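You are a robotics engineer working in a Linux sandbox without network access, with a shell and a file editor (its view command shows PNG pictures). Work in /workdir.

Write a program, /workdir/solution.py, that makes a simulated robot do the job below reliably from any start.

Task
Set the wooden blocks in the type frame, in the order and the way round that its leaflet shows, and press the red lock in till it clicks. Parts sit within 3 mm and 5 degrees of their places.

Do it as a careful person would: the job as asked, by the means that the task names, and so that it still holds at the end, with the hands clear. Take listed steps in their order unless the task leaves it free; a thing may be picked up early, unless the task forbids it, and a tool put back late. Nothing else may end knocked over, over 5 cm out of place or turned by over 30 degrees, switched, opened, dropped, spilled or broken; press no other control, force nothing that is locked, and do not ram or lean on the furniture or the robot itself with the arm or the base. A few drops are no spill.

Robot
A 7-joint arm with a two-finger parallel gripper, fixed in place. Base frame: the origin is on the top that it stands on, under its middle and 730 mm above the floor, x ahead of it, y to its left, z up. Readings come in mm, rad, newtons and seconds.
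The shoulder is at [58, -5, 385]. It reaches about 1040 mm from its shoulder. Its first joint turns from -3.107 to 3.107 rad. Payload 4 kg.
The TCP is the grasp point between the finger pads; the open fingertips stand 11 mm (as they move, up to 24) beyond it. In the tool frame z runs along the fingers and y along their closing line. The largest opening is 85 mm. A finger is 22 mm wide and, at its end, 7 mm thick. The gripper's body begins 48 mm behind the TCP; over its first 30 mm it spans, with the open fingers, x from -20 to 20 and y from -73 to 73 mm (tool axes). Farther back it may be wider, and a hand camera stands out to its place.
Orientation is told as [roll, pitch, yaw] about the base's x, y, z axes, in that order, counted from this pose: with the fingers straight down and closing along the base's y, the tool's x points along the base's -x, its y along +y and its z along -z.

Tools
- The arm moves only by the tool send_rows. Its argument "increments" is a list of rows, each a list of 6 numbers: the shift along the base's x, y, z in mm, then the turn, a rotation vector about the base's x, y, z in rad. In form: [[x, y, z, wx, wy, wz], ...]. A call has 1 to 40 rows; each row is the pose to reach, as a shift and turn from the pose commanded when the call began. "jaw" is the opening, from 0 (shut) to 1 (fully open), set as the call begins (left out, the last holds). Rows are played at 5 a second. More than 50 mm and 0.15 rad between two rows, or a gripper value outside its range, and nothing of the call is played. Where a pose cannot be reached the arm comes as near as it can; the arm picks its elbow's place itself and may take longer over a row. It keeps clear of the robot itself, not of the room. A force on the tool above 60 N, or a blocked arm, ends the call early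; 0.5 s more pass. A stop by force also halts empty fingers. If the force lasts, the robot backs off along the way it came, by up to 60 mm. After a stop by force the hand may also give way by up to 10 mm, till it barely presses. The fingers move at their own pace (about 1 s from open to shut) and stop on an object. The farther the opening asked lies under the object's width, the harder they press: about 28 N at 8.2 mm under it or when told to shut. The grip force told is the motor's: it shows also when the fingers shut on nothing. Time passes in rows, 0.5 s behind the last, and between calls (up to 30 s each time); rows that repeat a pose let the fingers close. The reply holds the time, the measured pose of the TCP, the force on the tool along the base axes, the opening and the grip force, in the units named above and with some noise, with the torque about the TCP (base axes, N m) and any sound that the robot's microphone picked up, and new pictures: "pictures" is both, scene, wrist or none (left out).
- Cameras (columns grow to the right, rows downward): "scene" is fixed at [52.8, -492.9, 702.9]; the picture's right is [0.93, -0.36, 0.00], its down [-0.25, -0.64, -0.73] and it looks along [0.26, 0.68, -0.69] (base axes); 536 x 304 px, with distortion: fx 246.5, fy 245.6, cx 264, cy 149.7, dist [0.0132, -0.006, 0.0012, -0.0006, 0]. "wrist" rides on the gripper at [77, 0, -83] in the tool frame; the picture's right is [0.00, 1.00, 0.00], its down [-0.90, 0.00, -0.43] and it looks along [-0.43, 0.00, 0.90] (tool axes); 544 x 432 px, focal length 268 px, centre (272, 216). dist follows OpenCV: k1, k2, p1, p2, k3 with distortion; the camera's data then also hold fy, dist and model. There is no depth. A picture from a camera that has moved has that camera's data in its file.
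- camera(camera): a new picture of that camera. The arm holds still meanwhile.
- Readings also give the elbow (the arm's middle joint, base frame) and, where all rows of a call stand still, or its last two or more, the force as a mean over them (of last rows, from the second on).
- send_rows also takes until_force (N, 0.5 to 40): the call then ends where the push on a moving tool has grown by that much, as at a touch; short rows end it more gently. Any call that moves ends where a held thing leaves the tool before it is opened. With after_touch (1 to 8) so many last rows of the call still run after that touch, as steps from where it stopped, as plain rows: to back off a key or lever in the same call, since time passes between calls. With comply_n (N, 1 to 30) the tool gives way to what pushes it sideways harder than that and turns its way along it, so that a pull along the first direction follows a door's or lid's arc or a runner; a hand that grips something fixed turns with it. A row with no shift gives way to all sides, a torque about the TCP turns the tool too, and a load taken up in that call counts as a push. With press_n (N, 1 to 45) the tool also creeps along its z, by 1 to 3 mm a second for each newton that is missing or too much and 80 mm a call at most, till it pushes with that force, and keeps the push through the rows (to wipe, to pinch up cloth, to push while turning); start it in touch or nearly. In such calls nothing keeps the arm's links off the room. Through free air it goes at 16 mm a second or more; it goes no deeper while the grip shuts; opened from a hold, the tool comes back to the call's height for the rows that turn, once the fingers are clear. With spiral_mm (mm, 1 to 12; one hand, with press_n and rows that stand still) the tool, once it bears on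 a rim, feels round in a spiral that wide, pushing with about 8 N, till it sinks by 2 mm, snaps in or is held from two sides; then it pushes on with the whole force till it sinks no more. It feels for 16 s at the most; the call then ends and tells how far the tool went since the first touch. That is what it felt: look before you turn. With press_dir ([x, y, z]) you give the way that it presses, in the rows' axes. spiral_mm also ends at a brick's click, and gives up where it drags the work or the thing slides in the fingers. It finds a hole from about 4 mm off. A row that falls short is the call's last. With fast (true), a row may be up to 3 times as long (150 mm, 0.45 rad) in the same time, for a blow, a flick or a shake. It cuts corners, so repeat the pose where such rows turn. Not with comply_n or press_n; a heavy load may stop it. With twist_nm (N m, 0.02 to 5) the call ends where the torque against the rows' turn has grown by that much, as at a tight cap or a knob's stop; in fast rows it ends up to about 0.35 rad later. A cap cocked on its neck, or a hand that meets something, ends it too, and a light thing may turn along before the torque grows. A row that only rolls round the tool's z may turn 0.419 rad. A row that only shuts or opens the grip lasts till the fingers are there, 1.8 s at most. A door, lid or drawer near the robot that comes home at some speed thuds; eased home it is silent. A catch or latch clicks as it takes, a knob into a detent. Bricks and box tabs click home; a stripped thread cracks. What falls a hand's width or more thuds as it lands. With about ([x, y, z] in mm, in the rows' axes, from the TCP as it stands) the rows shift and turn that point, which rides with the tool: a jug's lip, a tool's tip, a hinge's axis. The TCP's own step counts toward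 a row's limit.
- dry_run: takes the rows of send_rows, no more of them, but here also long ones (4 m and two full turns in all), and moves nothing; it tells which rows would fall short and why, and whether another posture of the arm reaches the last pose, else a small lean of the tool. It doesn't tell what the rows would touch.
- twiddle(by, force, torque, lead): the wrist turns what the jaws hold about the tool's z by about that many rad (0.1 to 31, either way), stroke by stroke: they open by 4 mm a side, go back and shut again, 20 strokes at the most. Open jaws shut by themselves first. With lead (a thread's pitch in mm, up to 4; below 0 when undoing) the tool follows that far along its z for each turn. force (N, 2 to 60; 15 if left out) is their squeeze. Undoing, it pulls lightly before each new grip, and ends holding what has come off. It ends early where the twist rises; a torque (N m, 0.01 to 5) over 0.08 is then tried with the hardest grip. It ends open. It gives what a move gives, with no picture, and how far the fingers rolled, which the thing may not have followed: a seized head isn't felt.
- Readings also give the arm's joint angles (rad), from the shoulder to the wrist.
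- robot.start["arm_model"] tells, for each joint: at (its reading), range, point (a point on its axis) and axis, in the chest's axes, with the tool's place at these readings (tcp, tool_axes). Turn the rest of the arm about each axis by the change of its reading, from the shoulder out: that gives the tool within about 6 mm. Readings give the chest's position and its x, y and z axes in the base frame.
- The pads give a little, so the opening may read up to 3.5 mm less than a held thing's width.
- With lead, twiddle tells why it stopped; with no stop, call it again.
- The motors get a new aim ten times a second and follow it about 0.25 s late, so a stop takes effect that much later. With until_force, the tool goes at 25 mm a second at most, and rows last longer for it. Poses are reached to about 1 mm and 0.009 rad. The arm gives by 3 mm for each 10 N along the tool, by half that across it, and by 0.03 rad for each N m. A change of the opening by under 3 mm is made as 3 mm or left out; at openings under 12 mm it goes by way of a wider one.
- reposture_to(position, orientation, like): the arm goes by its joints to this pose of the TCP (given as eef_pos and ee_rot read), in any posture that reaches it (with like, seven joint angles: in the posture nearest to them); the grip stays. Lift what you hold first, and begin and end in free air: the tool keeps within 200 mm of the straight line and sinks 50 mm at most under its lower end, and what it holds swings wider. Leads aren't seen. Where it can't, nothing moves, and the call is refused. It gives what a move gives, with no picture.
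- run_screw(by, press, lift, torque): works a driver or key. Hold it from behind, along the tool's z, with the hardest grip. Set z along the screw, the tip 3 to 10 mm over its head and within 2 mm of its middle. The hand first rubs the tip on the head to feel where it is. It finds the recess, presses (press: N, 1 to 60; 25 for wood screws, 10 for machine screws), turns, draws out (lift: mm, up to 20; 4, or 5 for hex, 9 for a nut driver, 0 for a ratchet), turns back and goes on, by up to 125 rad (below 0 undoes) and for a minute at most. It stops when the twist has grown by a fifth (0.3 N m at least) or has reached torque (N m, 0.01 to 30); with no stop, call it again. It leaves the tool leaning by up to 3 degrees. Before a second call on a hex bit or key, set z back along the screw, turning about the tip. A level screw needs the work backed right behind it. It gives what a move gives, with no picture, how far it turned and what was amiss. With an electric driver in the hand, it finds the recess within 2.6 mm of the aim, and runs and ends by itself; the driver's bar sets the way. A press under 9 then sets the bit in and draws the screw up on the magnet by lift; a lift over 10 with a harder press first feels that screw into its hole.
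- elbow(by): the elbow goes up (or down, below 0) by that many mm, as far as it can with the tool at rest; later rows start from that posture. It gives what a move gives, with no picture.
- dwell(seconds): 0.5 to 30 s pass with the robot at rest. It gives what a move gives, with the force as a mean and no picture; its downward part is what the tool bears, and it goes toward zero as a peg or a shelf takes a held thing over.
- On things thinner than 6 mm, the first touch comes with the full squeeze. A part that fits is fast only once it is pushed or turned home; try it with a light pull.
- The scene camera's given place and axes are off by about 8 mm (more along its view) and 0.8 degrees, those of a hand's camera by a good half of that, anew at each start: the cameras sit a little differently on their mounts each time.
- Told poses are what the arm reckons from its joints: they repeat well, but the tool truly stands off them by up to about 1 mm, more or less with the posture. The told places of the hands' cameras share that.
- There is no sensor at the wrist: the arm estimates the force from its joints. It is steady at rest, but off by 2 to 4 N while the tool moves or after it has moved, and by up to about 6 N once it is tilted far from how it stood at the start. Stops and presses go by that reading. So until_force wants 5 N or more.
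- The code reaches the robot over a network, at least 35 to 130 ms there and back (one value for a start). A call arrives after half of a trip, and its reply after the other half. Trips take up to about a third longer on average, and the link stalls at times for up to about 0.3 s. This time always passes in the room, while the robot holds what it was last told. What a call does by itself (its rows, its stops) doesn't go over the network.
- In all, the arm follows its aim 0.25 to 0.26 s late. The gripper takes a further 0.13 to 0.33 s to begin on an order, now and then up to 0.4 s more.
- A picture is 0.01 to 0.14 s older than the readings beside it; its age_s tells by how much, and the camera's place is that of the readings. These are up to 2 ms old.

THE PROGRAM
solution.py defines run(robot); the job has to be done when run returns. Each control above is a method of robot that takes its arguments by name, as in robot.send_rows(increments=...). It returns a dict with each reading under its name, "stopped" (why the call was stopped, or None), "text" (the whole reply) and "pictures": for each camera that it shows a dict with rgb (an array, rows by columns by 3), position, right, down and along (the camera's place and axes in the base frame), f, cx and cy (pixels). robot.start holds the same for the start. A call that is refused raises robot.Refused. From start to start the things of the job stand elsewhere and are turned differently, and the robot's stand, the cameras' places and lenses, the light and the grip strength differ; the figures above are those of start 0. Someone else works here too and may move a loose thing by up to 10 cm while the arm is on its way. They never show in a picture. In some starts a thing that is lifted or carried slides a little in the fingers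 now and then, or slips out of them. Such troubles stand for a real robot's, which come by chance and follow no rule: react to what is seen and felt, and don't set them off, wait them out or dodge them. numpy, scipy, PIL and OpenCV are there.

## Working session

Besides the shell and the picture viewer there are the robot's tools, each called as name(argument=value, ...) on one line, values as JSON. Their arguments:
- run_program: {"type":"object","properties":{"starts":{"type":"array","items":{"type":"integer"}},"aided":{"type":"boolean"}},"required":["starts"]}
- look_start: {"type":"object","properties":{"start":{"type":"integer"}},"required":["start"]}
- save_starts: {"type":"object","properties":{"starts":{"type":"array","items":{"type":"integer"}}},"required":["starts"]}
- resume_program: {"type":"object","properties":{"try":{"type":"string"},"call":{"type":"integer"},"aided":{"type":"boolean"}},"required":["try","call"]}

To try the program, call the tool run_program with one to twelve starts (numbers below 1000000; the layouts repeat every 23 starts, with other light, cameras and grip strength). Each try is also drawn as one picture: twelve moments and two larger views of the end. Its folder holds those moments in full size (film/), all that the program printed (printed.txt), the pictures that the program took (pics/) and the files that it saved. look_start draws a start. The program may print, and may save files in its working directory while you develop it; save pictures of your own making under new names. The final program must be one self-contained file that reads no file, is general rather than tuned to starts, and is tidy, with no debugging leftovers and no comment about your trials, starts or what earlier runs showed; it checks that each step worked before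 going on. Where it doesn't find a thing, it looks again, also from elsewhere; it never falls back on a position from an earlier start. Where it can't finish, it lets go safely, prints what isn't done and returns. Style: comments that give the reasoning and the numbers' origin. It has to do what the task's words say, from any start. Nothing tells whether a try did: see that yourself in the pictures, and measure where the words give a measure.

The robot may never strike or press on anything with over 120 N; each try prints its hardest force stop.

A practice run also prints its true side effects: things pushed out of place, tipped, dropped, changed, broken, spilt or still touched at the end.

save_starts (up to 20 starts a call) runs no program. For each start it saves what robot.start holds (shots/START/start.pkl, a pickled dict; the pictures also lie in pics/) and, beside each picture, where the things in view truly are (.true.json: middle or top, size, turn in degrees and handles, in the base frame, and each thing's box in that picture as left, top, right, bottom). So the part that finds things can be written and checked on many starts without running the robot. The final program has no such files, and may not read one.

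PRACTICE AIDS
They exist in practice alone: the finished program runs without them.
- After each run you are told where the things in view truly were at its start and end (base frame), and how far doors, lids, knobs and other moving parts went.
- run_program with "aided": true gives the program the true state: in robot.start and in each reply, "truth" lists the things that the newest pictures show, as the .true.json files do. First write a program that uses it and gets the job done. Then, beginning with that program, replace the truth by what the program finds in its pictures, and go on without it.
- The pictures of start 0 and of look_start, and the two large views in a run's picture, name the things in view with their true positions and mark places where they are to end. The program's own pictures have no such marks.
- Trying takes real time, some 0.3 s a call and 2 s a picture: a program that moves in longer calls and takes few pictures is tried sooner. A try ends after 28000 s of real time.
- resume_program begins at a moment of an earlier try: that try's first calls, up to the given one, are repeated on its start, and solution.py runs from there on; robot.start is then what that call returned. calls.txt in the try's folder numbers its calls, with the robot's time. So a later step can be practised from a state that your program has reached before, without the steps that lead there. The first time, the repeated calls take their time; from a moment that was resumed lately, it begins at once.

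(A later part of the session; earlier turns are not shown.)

```bash
cd /workdir; cat src/c_parts.py src/d_arm.py
```

```text
# ---------------------------------------------------------------- finding the parts

def correlate(window, template):
    return cv2.matchTemplate(window, template, cv2.TM_CCORR)


class Patch:
    """A square of a view round a point, against which likenesses of parts are slid.

    The camera smears colour but keeps brightness sharp.  So colour tells a part's
    silhouette, and green, in which black and pink ink are both dark, tells its glyph.
    """

    PITCH = 1.25    # mm to a patch pixel: a letter's 7.5 mm stroke is six pixels wide
    BORDER = 3      # pixels of bare ground expected round a part

    def __init__(self, view, classes, point, radius):
        self.view = view
        depth = max(40.0, (point - view.eye) @ view.pose[:3, 2])
        self.zoom = depth / view.focal[0] / self.PITCH
        n = int(radius / self.PITCH)
        self.corner = view.project(point) - n / self.zoom
        grid = np.dstack(np.meshgrid(np.arange(2 * n), np.arange(2 * n))) / self.zoom + self.corner
        self.classes = sample(self.split(classes), grid)
        self.seen = self.classes.sum(axis=2)
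        self.green = sample(view.rgb[..., 1], grid) / 255

    @staticmethod
    def split(classes):
        return np.eye(4, 3, dtype=np.float32)[classes]

    def match(self, part, T, slide):
        """Slide the part's likeness by up to that many mm; gives the best score (to 1) and pose."""
        def pixels(points):
            return (self.view.project(points) - self.corner) * self.zoom

        corners = apply(T, part.corners)
        outline = hull(pixels(corners))
        low = np.floor(outline.min(axis=0)).astype(int) - self.BORDER
        size = np.ceil(outline.max(axis=0)).astype(int) + self.BORDER + 1 - low
        n = int(slide / self.PITCH)
        first, last = np.maximum(low - n, 0), np.clip(low + size + n, 0, len(self.seen))
        if np.any(last - first < size):
            return 0.0, T
        window = np.s_[first[1]:last[1], first[0]:last[0]]
        seen, green = self.seen[window], self.green[window]
        drawn = np.full(size[::-1], UNKNOWN, np.uint8)
        cv2.polylines(drawn, [np.round((outline - low) * 16).astype(np.int32)], True, NEUTRAL,
                      2 * self.BORDER - 1, shift=4)
        fill(drawn, [outline - low], part.colour)
        glyph = 1.0
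        if part.glyph and unit(apply(inverse(T), self.view.eye) - BODY / 2 * Z)[2] > 0.2:
            face, ink = np.zeros((2, *drawn.shape), np.uint8)
            fill(face, [hull(pixels(corners[1::2])) - low], 1)
            face = cv2.erode(face, np.ones((2, 2), np.uint8), anchor=(1, 1))
            for height in (0, RELIEF):
                fill(ink, [pixels(apply(T, g + height * Z)) - low for g in part.glyph], 1)
            drawn[ink > 0] = part.ink
            glyph = self.ink_contrast(seen, green, np.float32(face), np.float32(ink & face))
        expected = np.float32(drawn != UNKNOWN)
        # A part may be hidden by a third at no loss.
        silhouette = (correlate(self.classes[window], self.split(drawn))
                      / np.maximum(correlate(seen, expected), 0.67 * expected.sum()))
        score = silhouette * (0.4 + 0.6 * glyph)
        row, column = np.unravel_index(score.argmax(), score.shape)
        by = (first + (column, row) - low) / self.zoom
        middle = self.view.on_level(self.view.project(T[:3, 3]) + by, T[2, 3])
        return float(score[row, column]), shifted(T, middle - T[:3, 3])

    @staticmethod
    def ink_contrast(seen, green, face, ink):
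        """The correlation of ink with darkness over the visible pixels of the face."""
        n = correlate(seen, face) + 1
        inked, mean = correlate(seen, ink) / n, correlate(seen * green, face) / n
        variance = np.maximum(correlate(seen * green ** 2, face) / n - mean ** 2, 1e-4)
        return (inked * mean - correlate(seen * green, ink) / n) / np.sqrt(
            variance * np.maximum(inked * (1 - inked), 0.1))

    def climb(self, part, T, free=False, slide=8):
        """Improve a match by turning the part about the vertical; if free, by tilt and height too."""
        best = self.match(part, T, slide)
        for size in (0.5, 0.2):
            for _ in range(8):
                start = best
                for sign, change in itertools.product((size, -size), range(4 if free else 1)):
                    T = best[1].copy()
                    if change < 3:
                        T[:3, :3] = pose(turn=0.2 * sign * (Z, X, Y)[change])[:3, :3] @ T[:3, :3]
                    else:
                        T[:3, 3] += 10 * sign * unit(self.view.eye - T[:3, 3])
                    tried = self.match(part, T, 4)
                    if tried[0] > best[0] + 0.001:
                        best = tried
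                if best is start:
                    break
        return best


def without(view, known):
    """The view's classes, with the parts at these poses blanked out."""
    classes = view.classes.copy()
    for part, T in known.items():
        fill(classes, [hull(view.project(apply(T, CUBE * (part.half + (0.7, 0.7, 1.5)))))], UNKNOWN)
    return classes


def blobs(view, classes):
    """Coloured patches no smaller than half the smallest block, as (outline from above, ruddy share)."""
    coloured = ((classes == WOOD) | (classes == RUDDY)).astype(np.uint8)
    joined = cv2.morphologyEx(coloured, cv2.MORPH_CLOSE, np.ones((5, 5), np.uint8))
    count, labels = cv2.connectedComponents(cv2.morphologyEx(joined, cv2.MORPH_OPEN, np.ones((3, 3))))
    for label in range(1, count):
        rows, columns = np.nonzero(labels == label)
        if len(rows) < 40:
            continue
        outline = np.array([view.on_level(uv, BODY / 2) for uv in hull(np.c_[columns, rows])])
        if cv2.contourArea(outline[:, :2].astype(np.float32)) > 450:
            yield outline, np.mean(classes[rows, columns] == RUDDY)


def could_be(part, ruddy):
    """Whether a blob with this share of pink or red can hold the part."""
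    if part is LOCK:
        return ruddy > 0.25
    return ruddy < 0.8 and (part.ink != RUDDY or ruddy > 0.02)


UPRIGHT = [np.eye(4)]
TUMBLED = [pose(turn=k * np.pi / 2 * axis) for k, axis in ((1, Y), (-1, Y), (1, X), (-1, X), (2, X))]
MATCHED = 0.6       # right matches score 0.7 to 0.9; another letter of like width scores below them


def resting(part, xy, yaw, way):
    """The pose of a part that lies on the bench, turned over by way."""
    return flat(*xy, np.abs(way[2, :3]) @ part.half, yaw) @ way


def sightings(view, parts, known, plausible, ways):
    """Every good match of these parts to the view's blobs, as (score, part, pose)."""
    classes, found = without(view, known), []
    for outline, ruddy in blobs(view, classes):
        middle = (outline.min(axis=0) + outline.max(axis=0)) / 2
        radius = np.linalg.norm(outline - middle, axis=1).max()
        if radius > 110 or not plausible(middle) or not view.shows(outline).any():
            continue
        patch = Patch(view, classes, middle, radius + 55)
        for part, way in itertools.product(parts, ways):
            if could_be(part, ruddy):
                tried = [patch.match(part, resting(part, middle[:2], yaw, way), max(10, radius - 20))
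                         for yaw in np.arange(0, np.pi * (2 - part.either_way), np.pi / 10)]
                for score, T in sorted(tried, key=lambda t: -t[0])[:2]:
                    if score > MATCHED - 0.1:
                        found.append((*patch.climb(part, T), part))
    return found


def in_sight(view, part, T, known):
    """Whether most of a part's top shows in the view."""
    top = list(itertools.product((-0.8, 0, 0.8), (-0.9, -0.45, 0, 0.45, 0.9), [1])) * part.half + RELIEF * Z
    return view.shows(apply(T, top), [p.box(U) for p, U in known.items() if p is not part]).mean() > 0.75


def rematch(view, part, T, slide, known, free=False):
    """Score and pose of a part near where it is believed to be; None if the view doesn't show it."""
    if not in_sight(view, part, T, known):
        return None
    classes = without(view, {p: U for p, U in known.items() if p is not part})
    return Patch(view, classes, T[:3, 3], slide + 55).climb(part, T, free, slide)


def seek(views, parts, known, plausible, ways=UPRIGHT):
    """Poses of those of the parts that the views show."""
    found = [s for view in views if parts for s in sightings(view, parts, known, plausible, ways)]
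    rated = []
    for _, T, part in sorted(found, key=lambda s: -s[0]):
        if not any(p is part and gap(T, U)[0] < 20 and gap(T, U)[1] < 0.3 for _, U, p in rated):
            scores = [m[0] for m in (rematch(v, part, T, 16, known) for v in views) if m]
            # The added middling score makes a match count for more the more views bear it out.
            rated.append((np.mean(scores + [MATCHED]), T, part))
    poses = {}
    for score, T, part in sorted(rated, key=lambda s: -s[0]):
        if score > MATCHED + 0.01 and part not in poses and all(
                gap(T, U)[0] > 18 for U in poses.values()):
            poses[part] = T
    return poses

# ---------------------------------------------------------------- the arm

DOWN = np.diag([1.0, -1.0, -1.0, 1.0])          # fingers down, camera toward +x
TOLD_ZERO = np.diag([-1.0, 1.0, -1.0])          # the tool's axes at roll, pitch and yaw 0


def hand_pose(point, heading, lean=0.0):
    """The tool at a point, its camera toward heading, its wrist leaning toward the camera."""
    return flat(*point, heading) @ pose(turn=lean * Y) @ DOWN


class Arm:
    """Moves the tool and keeps the readings."""

    def __init__(self, robot):
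        self.robot = robot
        self.read(robot.start)
        self.aim = self.tool.copy()             # the commanded pose, from which rows count
        self.mount = np.eye(4)
        # The camera's told place and the tool's differ by a steady shift of a millimetre or so.
        self.offset = robot.start["pictures"]["wrist"]["position"] - apply(self.tool, CAMERA)
        model = robot.start["arm_model"]
        joints = np.array(model["point"]) + robot.start["chest position"]
        self.shoulder = np.append(joints[0, :2], joints[1, 2])
        self.upper, self.fore = np.linalg.norm(np.diff(joints[[1, 3, 5]], axis=0), axis=1)
        self.hand = np.linalg.norm(np.subtract(model["tcp"], model["point"][5]))
        self.bend_limit, self.wrist_limit = model["range"][3][1], model["range"][5][1]

    def read(self, reply):
        self.reply = reply
        self.tool = pose(reply["eef_pos"])
        self.tool[:3, :3] = Rotation.from_euler("xyz", reply["ee_rot"]).as_matrix() @ TOLD_ZERO
        self.opening = reply["width"]

    def look(self):
        """A new picture of the hand camera."""
        return self.view(self.robot.camera(camera="wrist"))

    def view(self, reply):
        picture = dict(reply["pictures"]["wrist"])
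        picture["position"] = picture["position"] - self.offset
        return View(picture, self.mount, self.tool, self.opening)

    def follow(self, poses, **options):
        """Play the poses as rows.  True if the last was reached with nothing in the way."""
        for first in range(0, len(poses), 40):
            part = poses[first:first + 40]
            rows = [[*(T[:3, 3] - self.aim[:3, 3]), *turn_of(T @ inverse(self.aim))] for T in part]
            self.read(self.robot.send_rows(increments=np.array(rows).tolist(), **options))
            if self.reply["stopped"] or "out of reach" in self.reply["text"]:
                self.aim = self.tool.copy()
                return False
            # Readings scatter by half a millimetre round the commanded pose; leaning a
            # little toward them removes what a stop has left wrong in the belief.
            self.aim = blend(part[-1], self.tool, 0.25)
        return True

    def straight(self, goal, step=30.0, **options):
        """Go there along a line, by step mm a row (five rows a second)."""
        distance, angle = gap(self.aim, goal)
        n = int(max(distance / step, angle / 0.1)) + 1
        return self.follow([blend(self.aim, goal, (i + 1) / n) for i in range(n)], **options)

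    def grip(self, opening):
        """Open or shut the fingers; the single row lasts till they are there."""
        self.follow([self.aim], jaw=float(np.clip(opening / 85, 0, 1)))

    def polar(self, T):
        """A tool pose as bearing, radius and height about the first joint, roll and tilt.

        The roll is the camera's heading counted from outward, close to the last joint's angle.
        """
        x, y = T[:2, 3] - self.shoulder[:2]
        upright = T @ DOWN
        tilt = unit(np.cross(Z, upright[:3, 2])) * tilt_of(upright)
        heading = yaw_of(pose(turn=-tilt) @ upright)
        bearing = np.arctan2(y, x)
        return np.array([bearing, np.hypot(x, y), T[2, 3], wrap(heading - bearing),
                         *apply(pose(turn=-heading * Z), tilt)[:2]])

    def from_polar(self, p):
        point = self.shoulder[:2] + p[1] * np.array([np.cos(p[0]), np.sin(p[0])])
        return flat(*point, p[2], p[0] + p[3]) @ pose(turn=(p[4], p[5], 0)) @ DOWN

    def here(self):
        """The polar form of the present pose, with the roll on the side where the wrist is."""
        p = self.polar(self.aim)
        if abs(p[3]) > 2.6 and p[3] * self.reply["joint angles"][6] < 0:
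            p[3] -= np.sign(p[3]) * 2 * np.pi
        return p

    def sweep(self, stations, step):
        """Rows through polar stations: they go round the base and never across the wrist's stop."""
        poses = []
        for a, b in zip(stations, stations[1:]):
            d = b - a
            length = np.linalg.norm((d[0] * max(a[1], b[1]), d[1], d[2]))
            n = int(max(length / step, np.linalg.norm((d[0] + d[3], d[4], d[5])) / 0.13)) + 1
            poses += [self.from_polar(a + d * (i + 1) / n) for i in range(n)]
        return poses

    def slack(self, T):
        """How far the joints stay from their stops at this tool pose, in rad."""
        way = T[:3, 3] - self.hand * T[:3, 2] - self.shoulder
        d = np.linalg.norm(way)
        bend = np.arccos(np.clip((d * d - self.upper ** 2 - self.fore ** 2)
                                 / (2 * self.upper * self.fore), -1, 1))
        sag = np.arctan2(self.upper * np.sin(bend), self.fore + self.upper * np.cos(bend))
        forearm = apply(pose(turn=sag * unit(np.cross(Z, way))), unit(way))
        wrist = np.arccos(np.clip(forearm @ T[:3, 2], -1, 1))
        # Near full stretch (a bend under 0.3) the arm has little say over its tool.
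        slack = min(self.bend_limit - bend, bend - 0.3, self.wrist_limit - wrist)
        if np.arctan2(way[1], way[0]) > 0.3:
            # On its left the upper arm must lean 0.45 forward, to keep clear of the robot's mast.
            slack = min(slack, np.arccos(way[2] / d) - (bend - sag) - 0.45)
        return slack

    def reaches(self, T):
        # Beyond a roll of 2.5 the arm swings its elbow far out to spare the last joint.
        return self.slack(T) > 0.03 and abs(self.polar(T)[3]) < 2.5


def blend(A, B, share):
    """The pose that share of the way from A to B."""
    T = pose(turn=share * turn_of(B @ inverse(A))) @ A
    T[:3, 3] = A[:3, 3] + share * (B[:3, 3] - A[:3, 3])
    return T
```

```bash
cd /workdir; cat src/e_plan.py
```

```text
# ---------------------------------------------------------------- planning

CARRY = 42.0        # height of a carried part's underside: 10 over the row, and no far fall
ENTRY = 2.5         # a part goes down this far right of its place, then slides up to it
# The robot's own stand, measured in its pictures, with 8 mm to spare: foot, plate, column, mast.
STAND = [Post(0, 0, 124, 76), Box(np.eye(4), (-130, -143, 60), (128, 223, 109)),
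         Post(60, 0, 60, 440), Post(-70, 130, 50, 1200)]


def slot(part):
    """A part's place in the frame's axes.

    The row has 2.8 mm of slack.  The blocks use half of it, so that the lock goes in freely.
    """
    i = PARTS.index(part)
    x = -INNER[0] + sum(p.width + 0.15 for p in PARTS[:i]) + 0.3 + part.width / 2
    return pose((PIN_X if part is LOCK else x, 0, FLOOR + BODY / 2))


def raised(tool, part, G):
    """The tool pose above this one at which a part, sitting at G in the hand, is at carrying height."""
    return shifted(tool, max(20.0, CARRY - apply(tool @ G, part.corners)[:, 2].min()) * Z)


class Grip:
    """How the fingers take a part: G is the part's pose in the tool's axes."""

    def __init__(self, part, G, spare=14, cost=0.0):
        self.part, self.G, self.cost = part, G, cost
        self.axis = int(np.abs(G[1, :3]).argmax())
        self.span = int(2 * part.half[self.axis])
        self.opening = self.span + spare

    def load(self):
        """Points of the shut hand and of the part in it."""
        w, l, h = self.part.half
        body = loft(12, (-w, w, -l, l, -h), (-w, w, -l, l, h))
        return np.vstack([hand_points(self.span), apply(self.G, body)])


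def grips(part, T, axes, leans, shifts, depths, spares):
    """Ways to take a part that lies at T between two of its faces, the plainest first."""
    found = []
    for axis, sign, lean, depth in itertools.product(axes, (1, -1), leans, depths):
        closing = sign * T[:3, axis]
        if abs(closing[2]) > 0.6:
            continue
        down = unit(closing * closing[2] - Z)
        square = pose(T[:3, 3])
        square[:3, :3] = np.c_[np.cross(closing, down), closing, down]
        tip = tip_reach(2 * part.half[axis] - 2)
        pad = apply(pose(turn=-lean * Y), loft(2, (-FINGER, FINGER, 0, 0, tip),
                                               (-FINGER, FINGER, 0, 0, tip - 30)))
        # The pad's lowest corner goes to that depth below the part's middle, and the patch
        # where it touches the part is centred on it.
        sink = depth - pad[:, 2].max()
        touching = pad[:, 2] + sink > -np.abs(down @ T[:3, :3]) @ part.half
        room = np.abs(square[:3, 0] @ T[:3, :3]) @ part.half - 3
        for shift, spare in itertools.product(shifts, spares):
            if abs(shift) < room:
                tool = square @ pose((shift - pad[touching, 0].mean(), 0, sink), -lean * Y)
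                cost = 20 * abs(lean) + 0.5 * abs(shift) + 0.6 * (14 - spare) - 0.3 * depth
                found.append(Grip(part, inverse(tool) @ T, spare, cost))
    return sorted(found, key=lambda g: g.cost)


def row_grips(part, T, leans=(0, -0.12, 0.12, -0.24, 0.24, -0.36, 0.36), spares=(14, 8)):
    """Grips with which the part can go into the channel.

    They take it by its ends and stop 1 mm above its middle: that is 1.5 above the rim.
    """
    return grips(part, T, (1,), leans, (0, -2.5, 2.5, -5, 5, -9, 9), (-1,), spares)


class Room:
    """What is known of the bench, and the search for ways through it."""

    def __init__(self, arm):
        self.arm = arm
        self.frame, self.leaflet = None, None
        self.fixed, self.screens = list(STAND), []
        self.parts = {}

    def furnish(self, frame, leaflet):
        self.frame, self.leaflet, self.screens = frame, leaflet, [Leaflet.box(leaflet)]
        # Beside the job's 80 cm of bench lie other jobs' low things, and their leaflets behind.
        self.fixed = STAND + FrameShape.boxes(frame) + self.screens + [
            Box(frame, (-900, 430, 0), (900, 600, 900)),
            Box(frame, (400, -130, 0), (500, 130, 28)), Box(frame, (500, -240, 0), (900, 430, 45)),
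            Box(frame, (-900, -240, 0), (-420, 430, 45)),
            Box(frame, (460, 160, 0), (900, 430, 270)), Box(frame, (-900, 160, 0), (-460, 430, 270))]

    def clearance(self, tool, points, but=None):
        """The least distance of points, given in the tool's axes, from anything."""
        points = apply(tool, points)
        things = self.fixed + [p.box(T) for p, T in self.parts.items() if p is not but]
        return min(points[:, 2].min(), *(thing.distance(points).min() for thing in things))

    def lane(self, tool, grip, opening):
        """The least clearance of the hand, shut and open, on its way down to a part and back."""
        top = raised(tool, grip.part, grip.G)
        if not (self.arm.reaches(tool) and self.arm.reaches(top)):
            return -np.inf
        least = np.inf
        for share, width in ((0, opening), (0, grip.span), (0.3, opening), (1, opening)):
            least = min(least, self.clearance(blend(tool, top, share), hand_points(width), grip.part))
            if least < 0:
                break
        return least

    def takes(self, candidates, T):
        """Those of the grips that the hand can reach at a part's pose, the best first."""
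        rated = []
        for grip in candidates:
            tool = T @ inverse(grip.G)
            room = self.lane(tool, grip, grip.opening)
            if room > 1.0:
                cost = grip.cost + 3 * max(0, 4 - room) + 2 * max(0, abs(self.arm.polar(tool)[3]) - 1.8)
                rated.append((cost, grip))
            # No grip further down the list can beat one that is cheaper than its bare cost.
            while rated and min(c for c, _ in rated) <= grip.cost + 1e-6:
                rated.sort(key=lambda r: r[0])
                yield rated.pop(0)[1]
        yield from (grip for _, grip in sorted(rated, key=lambda r: r[0]))

    def way_in(self, grip):
        """The part's pose in its slot if this grip can set it there, else None."""
        place = self.frame @ slot(grip.part)
        ways = [place @ pose(turn=k * np.pi * Z) for k in range(1 + grip.part.either_way)]
        ways = [T for T in ways if grip.axis == 1
                and self.lane(T @ inverse(grip.G), grip, grip.span + 8) > 0.4]
        return min(ways, key=lambda T: abs(self.arm.polar(T @ inverse(grip.G))[3]), default=None)

    def way_down(self, grip, near):
        """A pose on the bench at which this grip can leave the part in a better state, else None."""
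        part = grip.part
        spots = apply(self.frame, [(x, y, 0) for x in range(-320, 321, 20) for y in range(-180, 181, 20)])
        things = self.fixed + [p.box(T) for p, T in self.parts.items() if p is not part]
        room = np.min([thing.distance(spots + 5 * Z) for thing in things], axis=0)
        radius = np.linalg.norm((spots - self.arm.shoulder)[:, :2], axis=1)
        spots = spots[(room > 55) & (radius > 280) & (radius < 620)]
        spots = spots[np.argsort(np.linalg.norm(spots - near[:3, 3], axis=1))][:60:4]
        # A part that lies on its face needs two quarter turns, with a new grip between them.
        ways = UPRIGHT if near[2, 2] > -0.7 else TUMBLED[:4]
        for spot, way, turn in itertools.product(spots, ways, (0, 1, -1, 2, -2, 3, -3, 4)):
            T = resting(part, spot[:2], yaw_of(self.frame) + turn * np.pi / 4, way)
            if self.lane(T @ inverse(grip.G), grip, grip.span + 14) > 3 and (
                    ways is not UPRIGHT or self.straight_in(part, T, row_grips(part, T, spares=(14,)))):
                return T
        return None

    def straight_in(self, part, T, candidates):
        return next((g for g in self.takes(candidates, T) if self.way_in(g) is not None), None)

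    def plan(self, part, into_row):
        """The grip to take a part with: one that leads into the row, else one to set it down afresh."""
        T = self.parts[part]
        grip = self.straight_in(part, T, row_grips(part, T)) if into_row and T[2, 2] > 0.7 else None
        if grip:
            return grip
        leans = np.arange(-1.2, 0.8, 0.15) if T[2, 2] < 0.7 else np.arange(-0.75, 0.8, 0.15)
        candidates = grips(part, T, range(3), leans, (0, -6, 6, -12, 12, -18, 18), (4, -1), (14, 7))
        return next((g for g in self.takes(candidates, T) if self.way_down(g, T) is not None), None)

    def route(self, goal, points, but=None):
        """Rows to the goal that keep these points of the hand clear of things, or None."""
        arm = self.arm
        start, end = arm.here(), arm.polar(goal)
        # Where the hand begins or ends in a tight spot, no more than that can be asked on the way.
        room = min(8.0, *(self.clearance(T, points, but) - 1 for T in (arm.aim, goal)))
        slack = min(0.01, arm.slack(arm.aim) - 0.01)
        detours = [[]]
        if self.frame is not None:
            hubs = [apply(self.frame, (x, y, z)) for x in range(-320, 321, 80) for y in (-160, -80, 0, 80)
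                    for z in (max(start[2], end[2]), max(start[2], end[2]) + 50, 310)]
            hubs.sort(key=lambda h: 2 * h[2] + sum(np.linalg.norm(h - T[:3, 3]) for T in (arm.aim, goal)))
            for hub in hubs:
                at = arm.polar(pose(hub))[:3]
                detours.append([np.r_[at, start[3:]], np.r_[at, end[3:]]])
        for detour in detours:
            poses = arm.sweep([start, *detour, end], 30)
            if all(arm.slack(T) > slack and self.clearance(T, points, but) > room for T in poses):
                return poses
        return None
```

```bash
cd /workdir; cat src/f_job.py; cat shim.py; cat build.sh
```

```text
# ---------------------------------------------------------------- the job

HIGH, LOW = 290.0, 170.0        # heights to look from; at the first the fingers clear the leaflet
# The stretch of bench on which the parts can lie, in the frame's axes.
CELLS = np.array([(x, y, BODY) for x in range(-380, 381, 40) for y in range(-220, 261, 40)], float)


class Stuck(Exception):
    """The job can't go on."""


class Job:
    def __init__(self, robot):
        self.robot = robot
        self.arm = Arm(robot)
        self.room = Room(self.arm)
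        self.parts = self.room.parts            # the pose of each part whose place is known
        self.held = None                        # the grip, while a part is in the hand
        self.first_view, self.first_tool = self.arm.view(robot.start), self.arm.tool

    # ------------------------------------------------------------ looking

    def look(self):
        view = self.arm.look()
        view.screens = self.room.screens
        return view

    def look_at(self, frame, points, weights, rolls, heights, across=(-200, -100, 0, 100, 200)):
        """Take a picture from where the most of these points show, near ones counting most."""
        arm, rated = self.arm, []
        sight = copy.copy(self.first_view)
        sight.screens = self.room.screens
        for x, y, z, roll in itertools.product(range(-320, 321, 80), across, heights, rolls):
            tool = arm.from_polar([*arm.polar(frame @ pose((x, y, z)))[:3], roll, 0, 0])
            if arm.reaches(tool) and self.room.clearance(tool, hand_points(85)) > 15:
                sight.pose = tool @ inverse(self.first_tool) @ self.first_view.pose
                near = np.minimum(1, (1.3 * (z + 83) / np.linalg.norm(points - sight.eye, axis=1)) ** 3)
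                rated.append((np.sum(weights * near * sight.shows(points)) / np.sqrt(z), tool))
        for _, tool in sorted(rated, key=lambda r: -r[0])[:6]:
            if self.go(tool, 85):
                return self.look()
        raise Stuck("there is no free place to look from")

    def survey(self):
        """Find the frame, the leaflet and the parts, and calibrate the camera on them."""
        arm = self.arm
        pictures = [View(self.robot.start["pictures"]["scene"]), self.first_view]
        start = arm.here()
        # Out to where the arm is clear of its mast at the looking height.
        arm.follow(arm.sweep([start, np.r_[start[0], max(start[1], 470), HIGH, start[3:]]], 30))
        for _ in range(3):
            guess = max(map(spot_frame, pictures), key=lambda s: s[0])[1]
            # The guess may be half a turn out, so both sides count alike.
            cells, views = apply(guess, CELLS - 20 * Y), []
            weights = np.exp(-np.sum(((CELLS - 20 * Y) / (400, 220, np.inf)) ** 2, axis=1))
            for roll in np.sign(arm.here()[3] + 1e-9) * np.array([1.7, 0, -1.7]):
                views.append(self.look_at(guess, cells, weights, [roll], [HIGH], (-100, -50, 0, 50, 100)))
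                weights[views[-1].shows(cells)] *= 0.6
            if self.take_stock(views, guess):
                break
            pictures = views + [View(self.robot.camera(camera="scene")["pictures"]["scene"])]
        else:
            raise Stuck("the type frame was not found")
        # Two nearer views from opposite sides pin down the camera's height and the frame.
        frame = self.room.frame
        points = np.array([apply(frame, (x, 0, RIM)) for x in (-150, -75, 0, 75, 150)]
                          + [T[:3, 3] for T in self.parts.values()])
        weights = np.r_[np.full(5, 3.0), np.ones(len(self.parts))]
        for roll in np.sign(arm.here()[3]) * np.array([1.7, -1.7]):
            views.append(self.look_at(frame, points, weights, [roll], [LOW]))
        self.fit_all(views, frame, (2, 1.5, 1.5))

    def take_stock(self, views, guess):
        """Make out the bench in the first views.  False if the frame isn't where it was guessed."""
        def plausible(point):
            return np.all(np.abs(apply(inverse(guess), point)[:2]) < (385, 280))

        parts = seek(views, PARTS, {}, plausible)
        # Till the camera is calibrated the views disagree by some 15 mm, so each is matched
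        # alone.  The blocks serve for that, as their edges are far stronger than the frame's.
        alone = {}
        for view, (part, T) in itertools.product(views, parts.items()):
            match = rematch(view, part, T, 16, {})
            if match and match[0] > MATCHED:
                alone[view, part] = fit_pose([view], part, match[1], (3, 3, 3, 0.01, 0.01, 0.1),
                                             reaches=(2, 2))[0]
        if len(alone) < 6:
            return False
        self.arm.mount, parts, _ = calibrate(views, parts, self.arm.mount, (2, 2), alone)
        frame, support = fit_pose(views, FrameShape, snap(views, FrameShape, guess, 30, 30),
                                  on_bench(3, 0.02), reaches=(2, 1.5))
        right, left = (brass_at(views, apply(frame, (x, 0, PIN_TOP - 2))) for x in (PIN_X, -PIN_X))
        if support < 0.6 or abs(right - left) < 0.15:
            return False
        frame = frame @ pose(turn=np.pi * (left > right) * Z)
        self.room.furnish(frame, find_leaflet(views, frame))
        # What was taken for a part may have been one of the leaflet's drawings.
        for view in views:
            view.screens = self.room.screens
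        for part, T in parts.items():
            scores = [m[0] for m in (rematch(v, part, T, 4, parts) for v in views) if m]
            if scores and np.mean(scores) > MATCHED:
                self.parts[part] = T
        self.parts.update(seek(views, self.missing(), self.parts, self.plausible))
        self.fit_all(views, frame, (2, 1.5))
        return True

    def fit_all(self, views, frame, reaches):
        self.arm.mount, poses, support = calibrate(views, {**self.parts, FrameShape: frame},
                                                   self.arm.mount, reaches)
        self.room.furnish(poses.pop(FrameShape), self.room.leaflet)
        self.parts.update(poses)
        note('fit_all', support, self.arm.mount[:3, 3], turn_of(self.arm.mount) * 1e3, self.room.frame[:2, 3], np.degrees(yaw_of(self.room.frame)), [p.name for p in self.missing()])

    def plausible(self, point):
        x, y, _ = apply(inverse(self.room.frame), point)
        return -250 < y < 330 and abs(x) < (395 if abs(y) < 140 else 460)

    def missing(self):
        return [part for part in PARTS if part not in self.parts]

    def fit(self, view, part, T):
        """A part's pose by its edges, and the share of them that fit."""
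        blockers = FrameShape.boxes(self.room.frame)[:4] + [
            p.box(U) for p, U in self.parts.items() if p is not part]
        best = fit_pose([view], part, T, on_bench(3, 0.1), blockers)
        if best[1] < 0.8:
            # It may have fallen onto something, and lie higher or tilted.
            match = rematch(view, part, T, 8, self.parts, free=True)
            for start in [T] + ([match[1]] if match else []):
                free = fit_pose([view], part, start, (5, 5, 8, 0.2, 0.2, 0.1), blockers, (6, 4, 3, 2, 1.5))
                if free[1] > best[1] + 0.15:
                    best = free
        note('fit', part.name, '%.2f' % best[1], best[0][:3, 3], np.degrees(yaw_of(best[0])), np.degrees(tilt_of(best[0])))
        return best

    def update(self, view):
        """Bring what is known of the parts up to date with a picture taken with the hand empty."""
        for part, T in list(self.parts.items()):
            if np.linalg.norm(T[:3, 3] - view.eye) > 300 or not in_sight(view, part, T, self.parts):
                continue
            # In the row a part has no silhouette of its own, and its edges alone vouch for it.
            score, T = (1, T) if self.in_row(part) else rematch(view, part, T, 8, self.parts)
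            T, support = self.fit(view, part, T)
            if support < 0.5 or score < MATCHED and support < 0.8:
                note('   FORGET', part.name, score, support)
                del self.parts[part]
            else:
                self.enter(part, T)
        for part, T in seek([view], self.missing(), self.parts, self.plausible).items():
            note('   FOUND', part.name)
            self.enter(part, self.fit(view, part, T)[0])

    def enter(self, part, T):
        """Note a part's pose.  In the row, the channel tells it better than the picture."""
        self.parts[part] = T
        if self.in_row(part):
            note('   in row', part.name, apply(inverse(self.room.frame @ slot(part)), self.parts[part][:3, 3]))
            self.parts[part] = self.room.frame @ slot(part)

    def search(self, part, near):
        """Look over the bench for a part, first round the point where it was last."""
        cells = apply(self.room.frame, CELLS)
        weights = 1 + 20 * np.exp(-(np.linalg.norm(cells - near, axis=1) / 130) ** 2)
        weights *= np.min([thing.distance(cells) for thing in self.room.fixed], axis=0) > 0
        for _ in range(8):
            view = self.look_at(self.room.frame, cells, weights, (-2, -1, 0, 1, 2), (LOW, HIGH))
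            self.update(view)
            if part in self.parts:
                return
            weights[view.shows(cells)] *= 0.05
        raise Stuck(f"the {part.name} was not found")

    def in_row(self, part):
        """Whether the part is known to lie in its place, by the task's 3 mm and 5 degrees."""
        if part not in self.parts:
            return False
        place = self.room.frame @ slot(part)
        return any(np.all(np.less(gap(self.parts[part], place @ pose(turn=k * np.pi * Z)),
                                  (3, np.radians(5)))) for k in range(1 + part.either_way))

    # ------------------------------------------------------------ moving parts

    def go(self, goal, opening):
        """Take the empty hand there, opening it on the way."""
        poses = self.room.route(goal, hand_points(opening))
        return poses is not None and self.arm.follow(poses, jaw=opening / 85)

    def holding(self):
        """The pads give up to 3.5 mm; on nothing the fingers shut by the full 10 asked."""
        return -5 < self.arm.opening - self.held.span < 2

    def let_go(self, spare):
        """Open the fingers and lift them off."""
        arm, grip = self.arm, self.held
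        self.held = None
        arm.grip(grip.span + spare)
        arm.straight(raised(arm.aim, grip.part, grip.G))

    def take(self, part, into_row):
        """Pick the part up.  False if it wasn't where it was believed to be, or didn't come."""
        arm, room, believed = self.arm, self.room, self.parts[part]
        grip = room.plan(part, into_row)
        if grip is None:
            raise Stuck(f"the fingers can't get at the {part.name}")
        note('TAKE', part.name, 'axis', grip.axis, 'cost %.1f' % grip.cost, grip.opening, grip.G[:3, 3])
        if not self.go(raised(believed @ inverse(grip.G), part, grip.G), grip.opening):
            return False
        self.update(self.look())
        if part not in self.parts or np.any(np.greater(gap(self.parts[part], believed), (6, 0.1))):
            return False
        tool = self.parts[part] @ inverse(grip.G)
        if room.lane(tool, grip, grip.opening) < 0.5:
            return False
        top = raised(tool, part, grip.G)
        arm.straight(blend(top, tool, 0.4))
        arm.aim = arm.tool
        if not arm.straight(tool, step=3, until_force=8):
            arm.straight(top)
            return False
        self.held = grip
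        arm.grip(grip.span - 10)
        if not self.holding():
            self.let_go(grip.opening - grip.span)
            return False
        # The fingers have centred the part between them.
        grip.G = shifted(grip.G, (apply(inverse(arm.tool), self.parts.pop(part)[:3, 3])
                                  - grip.G[:3, 3]) * (1, 0, 1))
        arm.straight(raised(arm.aim, part, grip.G), step=12)
        return True

    def carry(self, place):
        """Bring the held part over a pose and see how it sits; gives the view, or None if it is lost."""
        arm, grip = self.arm, self.held
        poses = self.room.route(raised(place @ inverse(grip.G), grip.part, grip.G), grip.load())
        if poses is None:
            raise Stuck(f"there is no free way for the {grip.part.name}")
        if self.holding():
            arm.follow(poses)
        if not self.holding():
            return None
        view = self.look()
        T, support = fit_pose([view], grip.part, arm.tool @ grip.G, (3, 1, 3, 0.005, 0.1, 0.005))
        note('in hand %.2f' % support, (inverse(arm.tool @ grip.G) @ T)[:3, 3], turn_of(inverse(arm.tool @ grip.G) @ T) * 1e3)
        T, support = fit_pose([view], grip.part, arm.tool @ grip.G, (2, 1, 0.05, 0.001, 0.001, 0.001))
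        note('   tight %.2f' % support, (inverse(arm.tool @ grip.G) @ T)[:3, 3], turn_of(inverse(arm.tool @ grip.G) @ T) * 1e3)
        grip.G = inverse(arm.tool) @ T
        return view

    def set_down(self, near):
        """Leave the held part on the bench, where it is better to take."""
        arm, grip = self.arm, self.held
        place = self.room.way_down(grip, near)
        if place is None:
            raise Stuck(f"there is no place to set the {grip.part.name} down")
        if not self.carry(place):
            return
        tool = place @ inverse(grip.G)
        arm.straight(shifted(tool, 6 * Z), step=12)
        arm.straight(shifted(tool, -3 * Z), step=1.5, until_force=6)
        self.parts[grip.part] = place
        self.let_go(14)

    def set_in(self, place):
        """Lower the held part into the channel and slide it to its place."""
        arm, room, grip = self.arm, self.room, self.held
        part, turn = grip.part, inverse(room.frame @ slot(grip.part)) @ place
        view = self.carry(room.frame @ pose(ENTRY * X) @ slot(part) @ turn)
        if not view:
            return
        # The frame is fitted in the same picture as the part, so the errors of arm and camera cancel.
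        blockers = [p.box(T) for p, T in self.parts.items()] + [part.box(arm.tool @ grip.G)]
        frame, support = fit_pose([view], FrameShape, room.frame, (0.3, 1, 0.01, 1e-4, 1e-4, 0.005),
                                  blockers, (3, 2, 1.5))
        note('frame %.2f' % support, (inverse(room.frame) @ frame)[:3, 3], turn_of(inverse(room.frame) @ frame) * 1e3)

        def at(along, across, up):
            return frame @ pose((along, across, up)) @ slot(part) @ turn @ inverse(grip.G)

        def where():
            return apply(inverse(frame @ slot(part)), (arm.tool @ grip.G)[:3, 3])

        along, above = ENTRY, (PIN_TOP if part is LOCK else RIM) - FLOOR + 3
        arm.straight(at(along, 0, above), step=4, until_force=8)
        note('above', where())
        if part is LOCK:
            arm.straight(at(-0.8, 0, above), step=1.5, until_force=8)
            along = -0.2
        for across in (0, 0.7, -0.7, 1.4, -1.4):
            arm.aim = arm.tool
            arm.follow([at(along, across, above - 1)] + [at(along, across, up) for up in np.arange(above - 2, -2.1, -1.5)], until_force=6)
            note('down', across, where())
            if where()[2] < 8:
                break
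            arm.straight(at(along, across, above))
        else:
            raise Stuck(f"the {part.name} won't go into the channel")
        if part is LOCK:
            arm.straight(at(along, across, -8), step=1, until_force=30)
            note('pressed', where())
        else:
            arm.aim = arm.tool
            arm.straight(at(0, where()[1], where()[2] + 0.7), step=1.5, until_force=8)
            note('slid', where())
        self.parts[part] = room.frame @ slot(part)
        self.let_go(8)
        self.update(self.look())

    def work(self):
        self.survey()
        last = {part: apply(self.room.frame, (0, 0, 0)) for part in PARTS}
        for _ in range(40):
            last.update({part: T[:3, 3] for part, T in self.parts.items()})
            part = next((p for p in PARTS if not self.in_row(p)), None)
            if part is None:
                return
            if part not in self.parts:
                self.search(part, last[part])
                continue
            before = self.parts[part]
            if self.take(part, True):
                place = self.room.way_in(self.held)
                if place is None:
                    self.set_down(before)
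                else:
                    self.set_in(place)
                if self.held:
                    note('LOST', part.name)
                    last[part] = self.arm.tool[:3, 3] * (1, 1, 0)
                    self.held = None
        raise Stuck("too many attempts failed")


def run(robot):
    job = Job(robot)
    try:
        job.work()
    except Stuck as why:
        print("Not done:", why)


# ---- development shim (not part of the final program)
import pickle as _pk, traceback as _tb
np.set_printoptions(precision=2,suppress=True,linewidth=200)
_out=open('notes.txt','w')
def note(*a): print(*[np.round(x,2) if isinstance(x,(float,tuple)) else x for x in a],file=_out,flush=True)
class _Spy:
    def __init__(s, r): s._r=r; s.start=r.start; s.Refused=r.Refused; s.log=[('start',{},r.start)]
    def __getattr__(s, n):
        f=getattr(s._r,n)
        def g(**k):
            out=f(**k); s.log.append((n,k,out))
            extra=[l for l in out['text'].split('\n') if l.split(':')[0] not in ('clock','eef_pos','ee_rot','force','mean force','wrist_torque','width','grasp_force','joint angles','elbow','chest position','chest axes',"joints allow a turn about the tool's z of",'stops so far')]
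            if n=='send_rows': note('   #%d t=%.0f'%(len(s.log)-1,out['clock']),len(k['increments']),{a:round(b,2) for a,b in k.items() if a!='increments'} or '',out['eef_pos'],'F',out['force'],'w',out['width'],[e[:130] for e in extra] or '')
            else: note('   #%d'%(len(s.log)-1),n)
            return out
        return g
_run=run
def run(robot):
    spy=_Spy(robot)
    try: _run(spy)
    except Exception: print(_tb.format_exc())
    finally: _pk.dump(spy.log,open('log.pkl','wb'))
cd /workdir; cat src/*.py shim.py > solution.py; python3 -m py_compile solution.py
```

```bash
cd /workdir; cat dv.py; cat t7.py; cat t8.py; ls runs; ls shots; nproc
```

```text
import pickle,glob,sys,time
import numpy as np, cv2
np.set_printoptions(precision=2,suppress=True,linewidth=200)
for f in sorted(glob.glob('/workdir/src/*.py')): exec(compile(open(f).read(),f,'exec'),globals())
def LOG(run): return pickle.load(open(f'/workdir/runs/{run}/log.pkl','rb'))
def sheet(ims,name,cols=3,scale=1):
    ims=[cv2.resize(np.ascontiguousarray(i),None,fx=scale,fy=scale,interpolation=cv2.INTER_CUBIC) if scale!=1 else i for i in ims]
    while len(ims)%cols: ims.append(np.zeros_like(ims[0]))
    cv2.imwrite(f'/workdir/tmp/{name}.png',np.vstack([np.hstack(ims[i:i+cols]) for i in range(0,len(ims),cols)]))
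class FakeRobot:
    def __init__(s,start): s.start=start
def views_of(L,mount=np.eye(4)):
    arm=Arm(FakeRobot(L[0][2])); out=[]
    for n,k,r in L[1:]:
        if 'eef_pos' in r: arm.read(r)
        if n=='camera' and 'wrist' in r['pictures']:
            p=dict(r['pictures']['wrist']); p['position']=p['position']-arm.offset
            v=View(p,mount,arm.tool,arm.opening); v.tool=arm.tool.copy(); v.truth=r.get('truth'); v.opening=arm.opening; out.append(v)
    return out
NAMES={'drop block':'drop','letter t block':'T','letter n block':'N','letter i block':'I','letter r block':'R','letter p block':'P','leaf block':'leaf','red lock':'lock'}
BY={p.name:p for p in PARTS}
def truths(L):
    out={}
    for n,k,r in L:
        for t in r.get('truth') or []:
            out.setdefault(NAMES.get(t['name'],t['name']),t)
    return out
def tpose(t): return flat(t['centre'][0],t['centre'][1],BODY/2,np.radians(t['yaw']))
def draw(v,items,scale=1):
    im=cv2.resize(v.rgb[:,:,::-1].astype(np.uint8),None,fx=scale,fy=scale,interpolation=cv2.INTER_CUBIC)
    for shape,T,col in items:
        p=shape.edges(apply(inverse(T),v.eye))[0]
        for u in v.project(apply(T,p)):
            u=(u+0.5)*scale-0.5
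            if abs(u).max()<5000: cv2.circle(im,tuple(int(round(a*16)) for a in u),8,col,-1,cv2.LINE_AA,4)
    return im
def note(*a): print(*a)
def pics(run,idx,name='a',cols=3,scale=1):
    L=LOG(run); sheet([L[i][2]['pictures']['wrist']['rgb'][:,:,::-1] for i in idx],name,cols,scale)
def cams(run): return [i for i,(n,k,r) in enumerate(LOG(run)) if n=='camera']
from dv import *
def mkroom(s):
    L=LOG(f'007_start{s}'); m,F,Q=pickle.load(open(f'tmp/cal{s}.pkl','rb')); tr=truths(L)
    arm=Arm(FakeRobot(L[0][2])); room=Room(arm); t=tr.get('type leaflet')
    LT=flat(*t['centre'][:2],0,np.radians(t['yaw']))@pose((0,-95.5,0)) if t else F@flat(320,241,0,-0.14)
    room.furnish(F,LT); room.parts={p:tpose(tr[p.name]) for p in PARTS}
    return arm,room
def goto(arm,room,goal,pts,but=None):
    r=room.route(goal,pts,but)
    if r is None: s='NOROUTE'
    else:
        d=len(arm.sweep([arm.here(),arm.polar(goal)],30)); s='' if len(r)==d else 'via(z%.0f)'%max(T[2,3] for T in r)
    arm.aim=goal; arm.reply['joint angles'][6]=arm.polar(goal)[3]
    return s
def simulate(arm,room,tag):
    arm.aim=arm.from_polar(np.r_[arm.polar(room.frame)[:2],170,0,0,0]); line=''; t0=time.time()
    for p in PARTS:
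        for k in range(4):
            g=room.plan(p,True)
            if g is None: line+=' | %s NOGRIP'%p.name; room.parts[p]=room.frame@slot(p); break
            T=room.parts[p]; tool=T@inverse(g.G); top=raised(tool,p,g.G)
            a=goto(arm,room,top,hand_points(g.opening))
            D=room.way_in(g); direct=D is not None
            if not direct: D=room.way_down(g,T)
            b=goto(arm,room,raised(D@inverse(g.G),p,g.G),g.load(),p)
            if not direct or g.cost>2 or a or b: line+=' | %s%s ax%d l%.2f c%.1f cl%.1f %s %s'%(p.name,'' if direct else '*',g.axis,tilt_of(tool@DOWN),g.cost,room.lane(tool,g,g.opening),a,b)
            room.parts[p]=D
            if direct: break
    print(tag,'%.0fs'%(time.time()-t0),line,flush=True)
if __name__=='__main__':
    for s in map(int,sys.argv[1:]): simulate(*mkroom(s),s)
from dv import *
import re
def mount_of(run):
    l=[x for x in open(f'runs/{run}/notes.txt') if x.startswith('fit_all')][-1]
    g=[np.array(a.split(),float) for a in re.findall(r'\[([-\d\. ]+)\]',l)]
    return pose(g[0],g[1]/1e3), flat(*g[2],0,np.radians(float(l.split(']')[3].split()[0])))
if __name__=='__main__':
  ims=[]
  for run in ('012_start3','012_start5','012_start7','011_start9'):
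    L=LOG(run); m,F=mount_of(run); V=views_of(L,m)
    vs=[v for v in V if any('lock' in t['name'] for t in v.truth)][-3:]
    for v in vs[:2]:
        t=[t for t in v.truth if 'lock' in t['name']][0]
        T=flat(*t['centre'][:2],BODY/2 if t['centre'][2]<12 else t['centre'][2],np.radians(t['yaw']))
        T,sup=fit_pose([v],LOCK,T,on_bench(3,.1))
        im=draw(v,[(LOCK,T,(0,255,0))],3); c=v.project(T[:3,3])*3
        ims.append(cv2.getRectSubPix(im,(420,300),tuple(map(float,c))))
  sheet(ims,'a',4)
002_start1
003_start1
004_start1
005_start1
006_start1
007_start0
007_start1
007_start10
007_start11
007_start2
007_start3
007_start4
007_start5
007_start6
007_start7
007_start8
007_start9
008_start0
009_start0
010_start9
011_start9
012_start0
012_start1
012_start10
012_start3
012_start5
012_start7
0
1
10
11
2
3
4
5
6
7
8
9
2
```

```bash
cd /workdir; ls runs/012_start3 runs/012_start3/film; sed -n 1,400p runs/012_start3/notes.txt | cut -c1-200 | tail -60; cat runs/012_start3/printed.txt
```

```text
runs/012_start3:
calls.txt
film
film.png
log.pkl
notes.txt
pics
printed.txt
solution.py

runs/012_start3/film:
00_0s.png
01_37s.png
02_50s.png
03_68s.png
04_79s.png
05_99s.png
06_110s.png
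07_132s.png
08_148s.png
09_177s.png
10_198s.png
11_224s.png
frame 0.89 [-0.51  0.31 -0.  ] [-0.   -0.   -2.22]
   #110 t=188 6 {'until_force': 8} [257.0, 315.1, 53.2] F [0.2, -0.7, 0.1] w 49.9 
above [ 1.92  0.2  12.6 ]
   #111 t=191 10 {'until_force': 6} [256.1, 315.3, 40.7] F [-0.2, 0.6, 3.6] w 49.9 
down 0 [2.82 0.05 0.1 ]
   #112 t=192 2 {'until_force': 8} [259.0, 315.4, 40.9] F [-0.8, 0.8, 0.4] w 49.9 
slid [-0.08 -0.1   0.3 ]
   #113 t=193 1 {'jaw': 0.68} [259.1, 315.4, 40.8] F [-0.6, 0.9, 0.2] w 57.9 
   #114 t=194 2  [258.7, 315.0, 74.3] F [0.1, 0.2, -0.2] w 57.9 
   #115 camera
fit lock 0.97 [284.78 408.24   5.48] 66.96 0.69
fit N 0.93 [393.13 315.16  18.5 ] 179.78 0.0
   in row N [-2.2   0.02  0.  ]
fit I 0.89 [362.71 315.54  18.5 ] -179.55 0.0
   in row I [-1.43 -0.37 -0.  ]
fit R 0.98 [335.08 315.51  18.5 ] -179.38 0.0
   in row R [-1.95 -0.36 -0.  ]
fit P 0.98 [299.22 315.38  18.5 ] -179.75 0.0
   in row P [-1.74 -0.25  0.  ]
fit leaf 0.98 [258.8 315.5  18.5] 179.77 0.0
   in row leaf [-0.47 -0.38  0.  ]
TAKE lock axis 1 cost 0.3 64 [ 0.    0.   22.37]
   #116 t=198 16 {'jaw': 0.75} [284.2, 408.7, 74.2] F [0.2, -0.9, 0.8] w 64.0 
   #117 camera
fit lock 1.00 [280.74 403.51   8.4 ] 66.6 1.04
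fit leaf 1.00 [257.5  315.59  18.5 ] 179.88 0.0
   in row leaf [ 0.82 -0.48 -0.  ]
TAKE lock axis 1 cost 0.3 64 [ 0.   -0.   22.37]
   #118 t=200 1 {'jaw': 0.75} [281.1, 404.1, 75.2] F [0.1, 0.0, 0.8] w 64.0 
   #119 camera
fit lock 1.00 [281.03 403.57   8.39] 66.75 1.04
fit leaf 0.99 [257.74 315.36  18.5 ] 179.81 0.0
   in row leaf [ 0.59 -0.24  0.  ]
   #120 t=201 1  [281.7, 403.4, 56.6] F [0.3, 0.7, 0.7] w 64.0 
   #121 t=203 9 {'until_force': 8} [280.5, 403.7, 30.9] F [0.8, 0.5, 0.2] w 64.0 
   #122 t=204 1 {'jaw': 0.47} [280.6, 403.5, 31.6] F [0.5, 1.0, 0.9] w 49.9 
   #123 t=206 4  [280.1, 403.3, 76.4] F [1.5, 0.4, -0.7] w 49.9 
   #124 t=208 9  [220.2, 315.0, 76.3] F [0.8, 1.1, -0.7] w 49.9 
   #125 camera
in hand 1.00 [-0.42  0.34  0.54] [ 0.73 -6.61  1.16]
   tight 0.91 [-0.81  0.13  0.  ] [ 0.04 -0.04  0.06]
frame 0.99 [-0.   -0.44 -0.  ] [-0.    0.   -1.44]
   #126 t=210 5 {'until_force': 8} [220.3, 315.4, 57.6] F [-0.1, 0.4, 0.0] w 49.9 
above [ 2.96  0.18 15.91]
   #127 t=211 3 {'until_force': 8} [223.6, 315.8, 58.0] F [-2.1, 0.4, 0.1] w 49.9 
   #128 t=213 12 {'until_force': 6} [223.4, 314.8, 53.4] F [-0.6, 1.9, 1.4] w 49.9 ["stopped in row 6: the force on the tool changed by as much as was asked; the commanded pose now lies on the row's l
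down 0 [-0.3   0.71 11.71]
   #129 t=214 1  [223.5, 316.2, 57.4] F [-0.8, 0.7, -0.3] w 49.9 
   #130 t=216 12 {'until_force': 6} [223.3, 315.2, 53.4] F [-0.8, 1.1, 0.7] w 49.9 ["stopped in row 6: the force on the tool changed by as much as was asked; the commanded pose now lies on the row's l
down 0.7 [-0.13  0.28 11.71]
   #131 t=217 1  [223.2, 314.5, 58.0] F [0.0, 1.9, -0.9] w 49.9 
   #132 t=218 12 {'until_force': 6} [223.3, 316.2, 53.6] F [-0.9, 0.7, 1.7] w 49.9 ["stopped in row 6: the force on the tool changed by as much as was asked; the commanded pose now lies on the row's l
down -0.7 [-0.2  -0.51 11.91]
   #133 t=219 1  [223.5, 316.5, 57.8] F [-2.1, 1.2, -1.9] w 49.9 
   #134 t=221 12 {'until_force': 6} [223.4, 313.9, 53.4] F [-1.0, 1.3, 1.0] w 49.9 ["stopped in row 5: the force on the tool changed by as much as was asked; the commanded pose now lies on the row's l
down 1.4 [-0.21  1.79 11.71]
   #135 t=222 1  [223.7, 315.2, 57.6] F [-1.3, 0.1, -1.1] w 49.9 
   #136 t=224 12 {'until_force': 6} [223.2, 316.0, 53.5] F [-1.0, 1.1, 0.8] w 49.9 ["stopped in row 6: the force on the tool changed by as much as was asked; the commanded pose now lies on the row's l
down -1.4 [-0.15 -0.38 11.81]
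   #137 t=224 1  [223.4, 317.8, 57.7] F [-0.2, 1.1, -0.6] w 49.9 
Not done: the lock won't go into the channel
```

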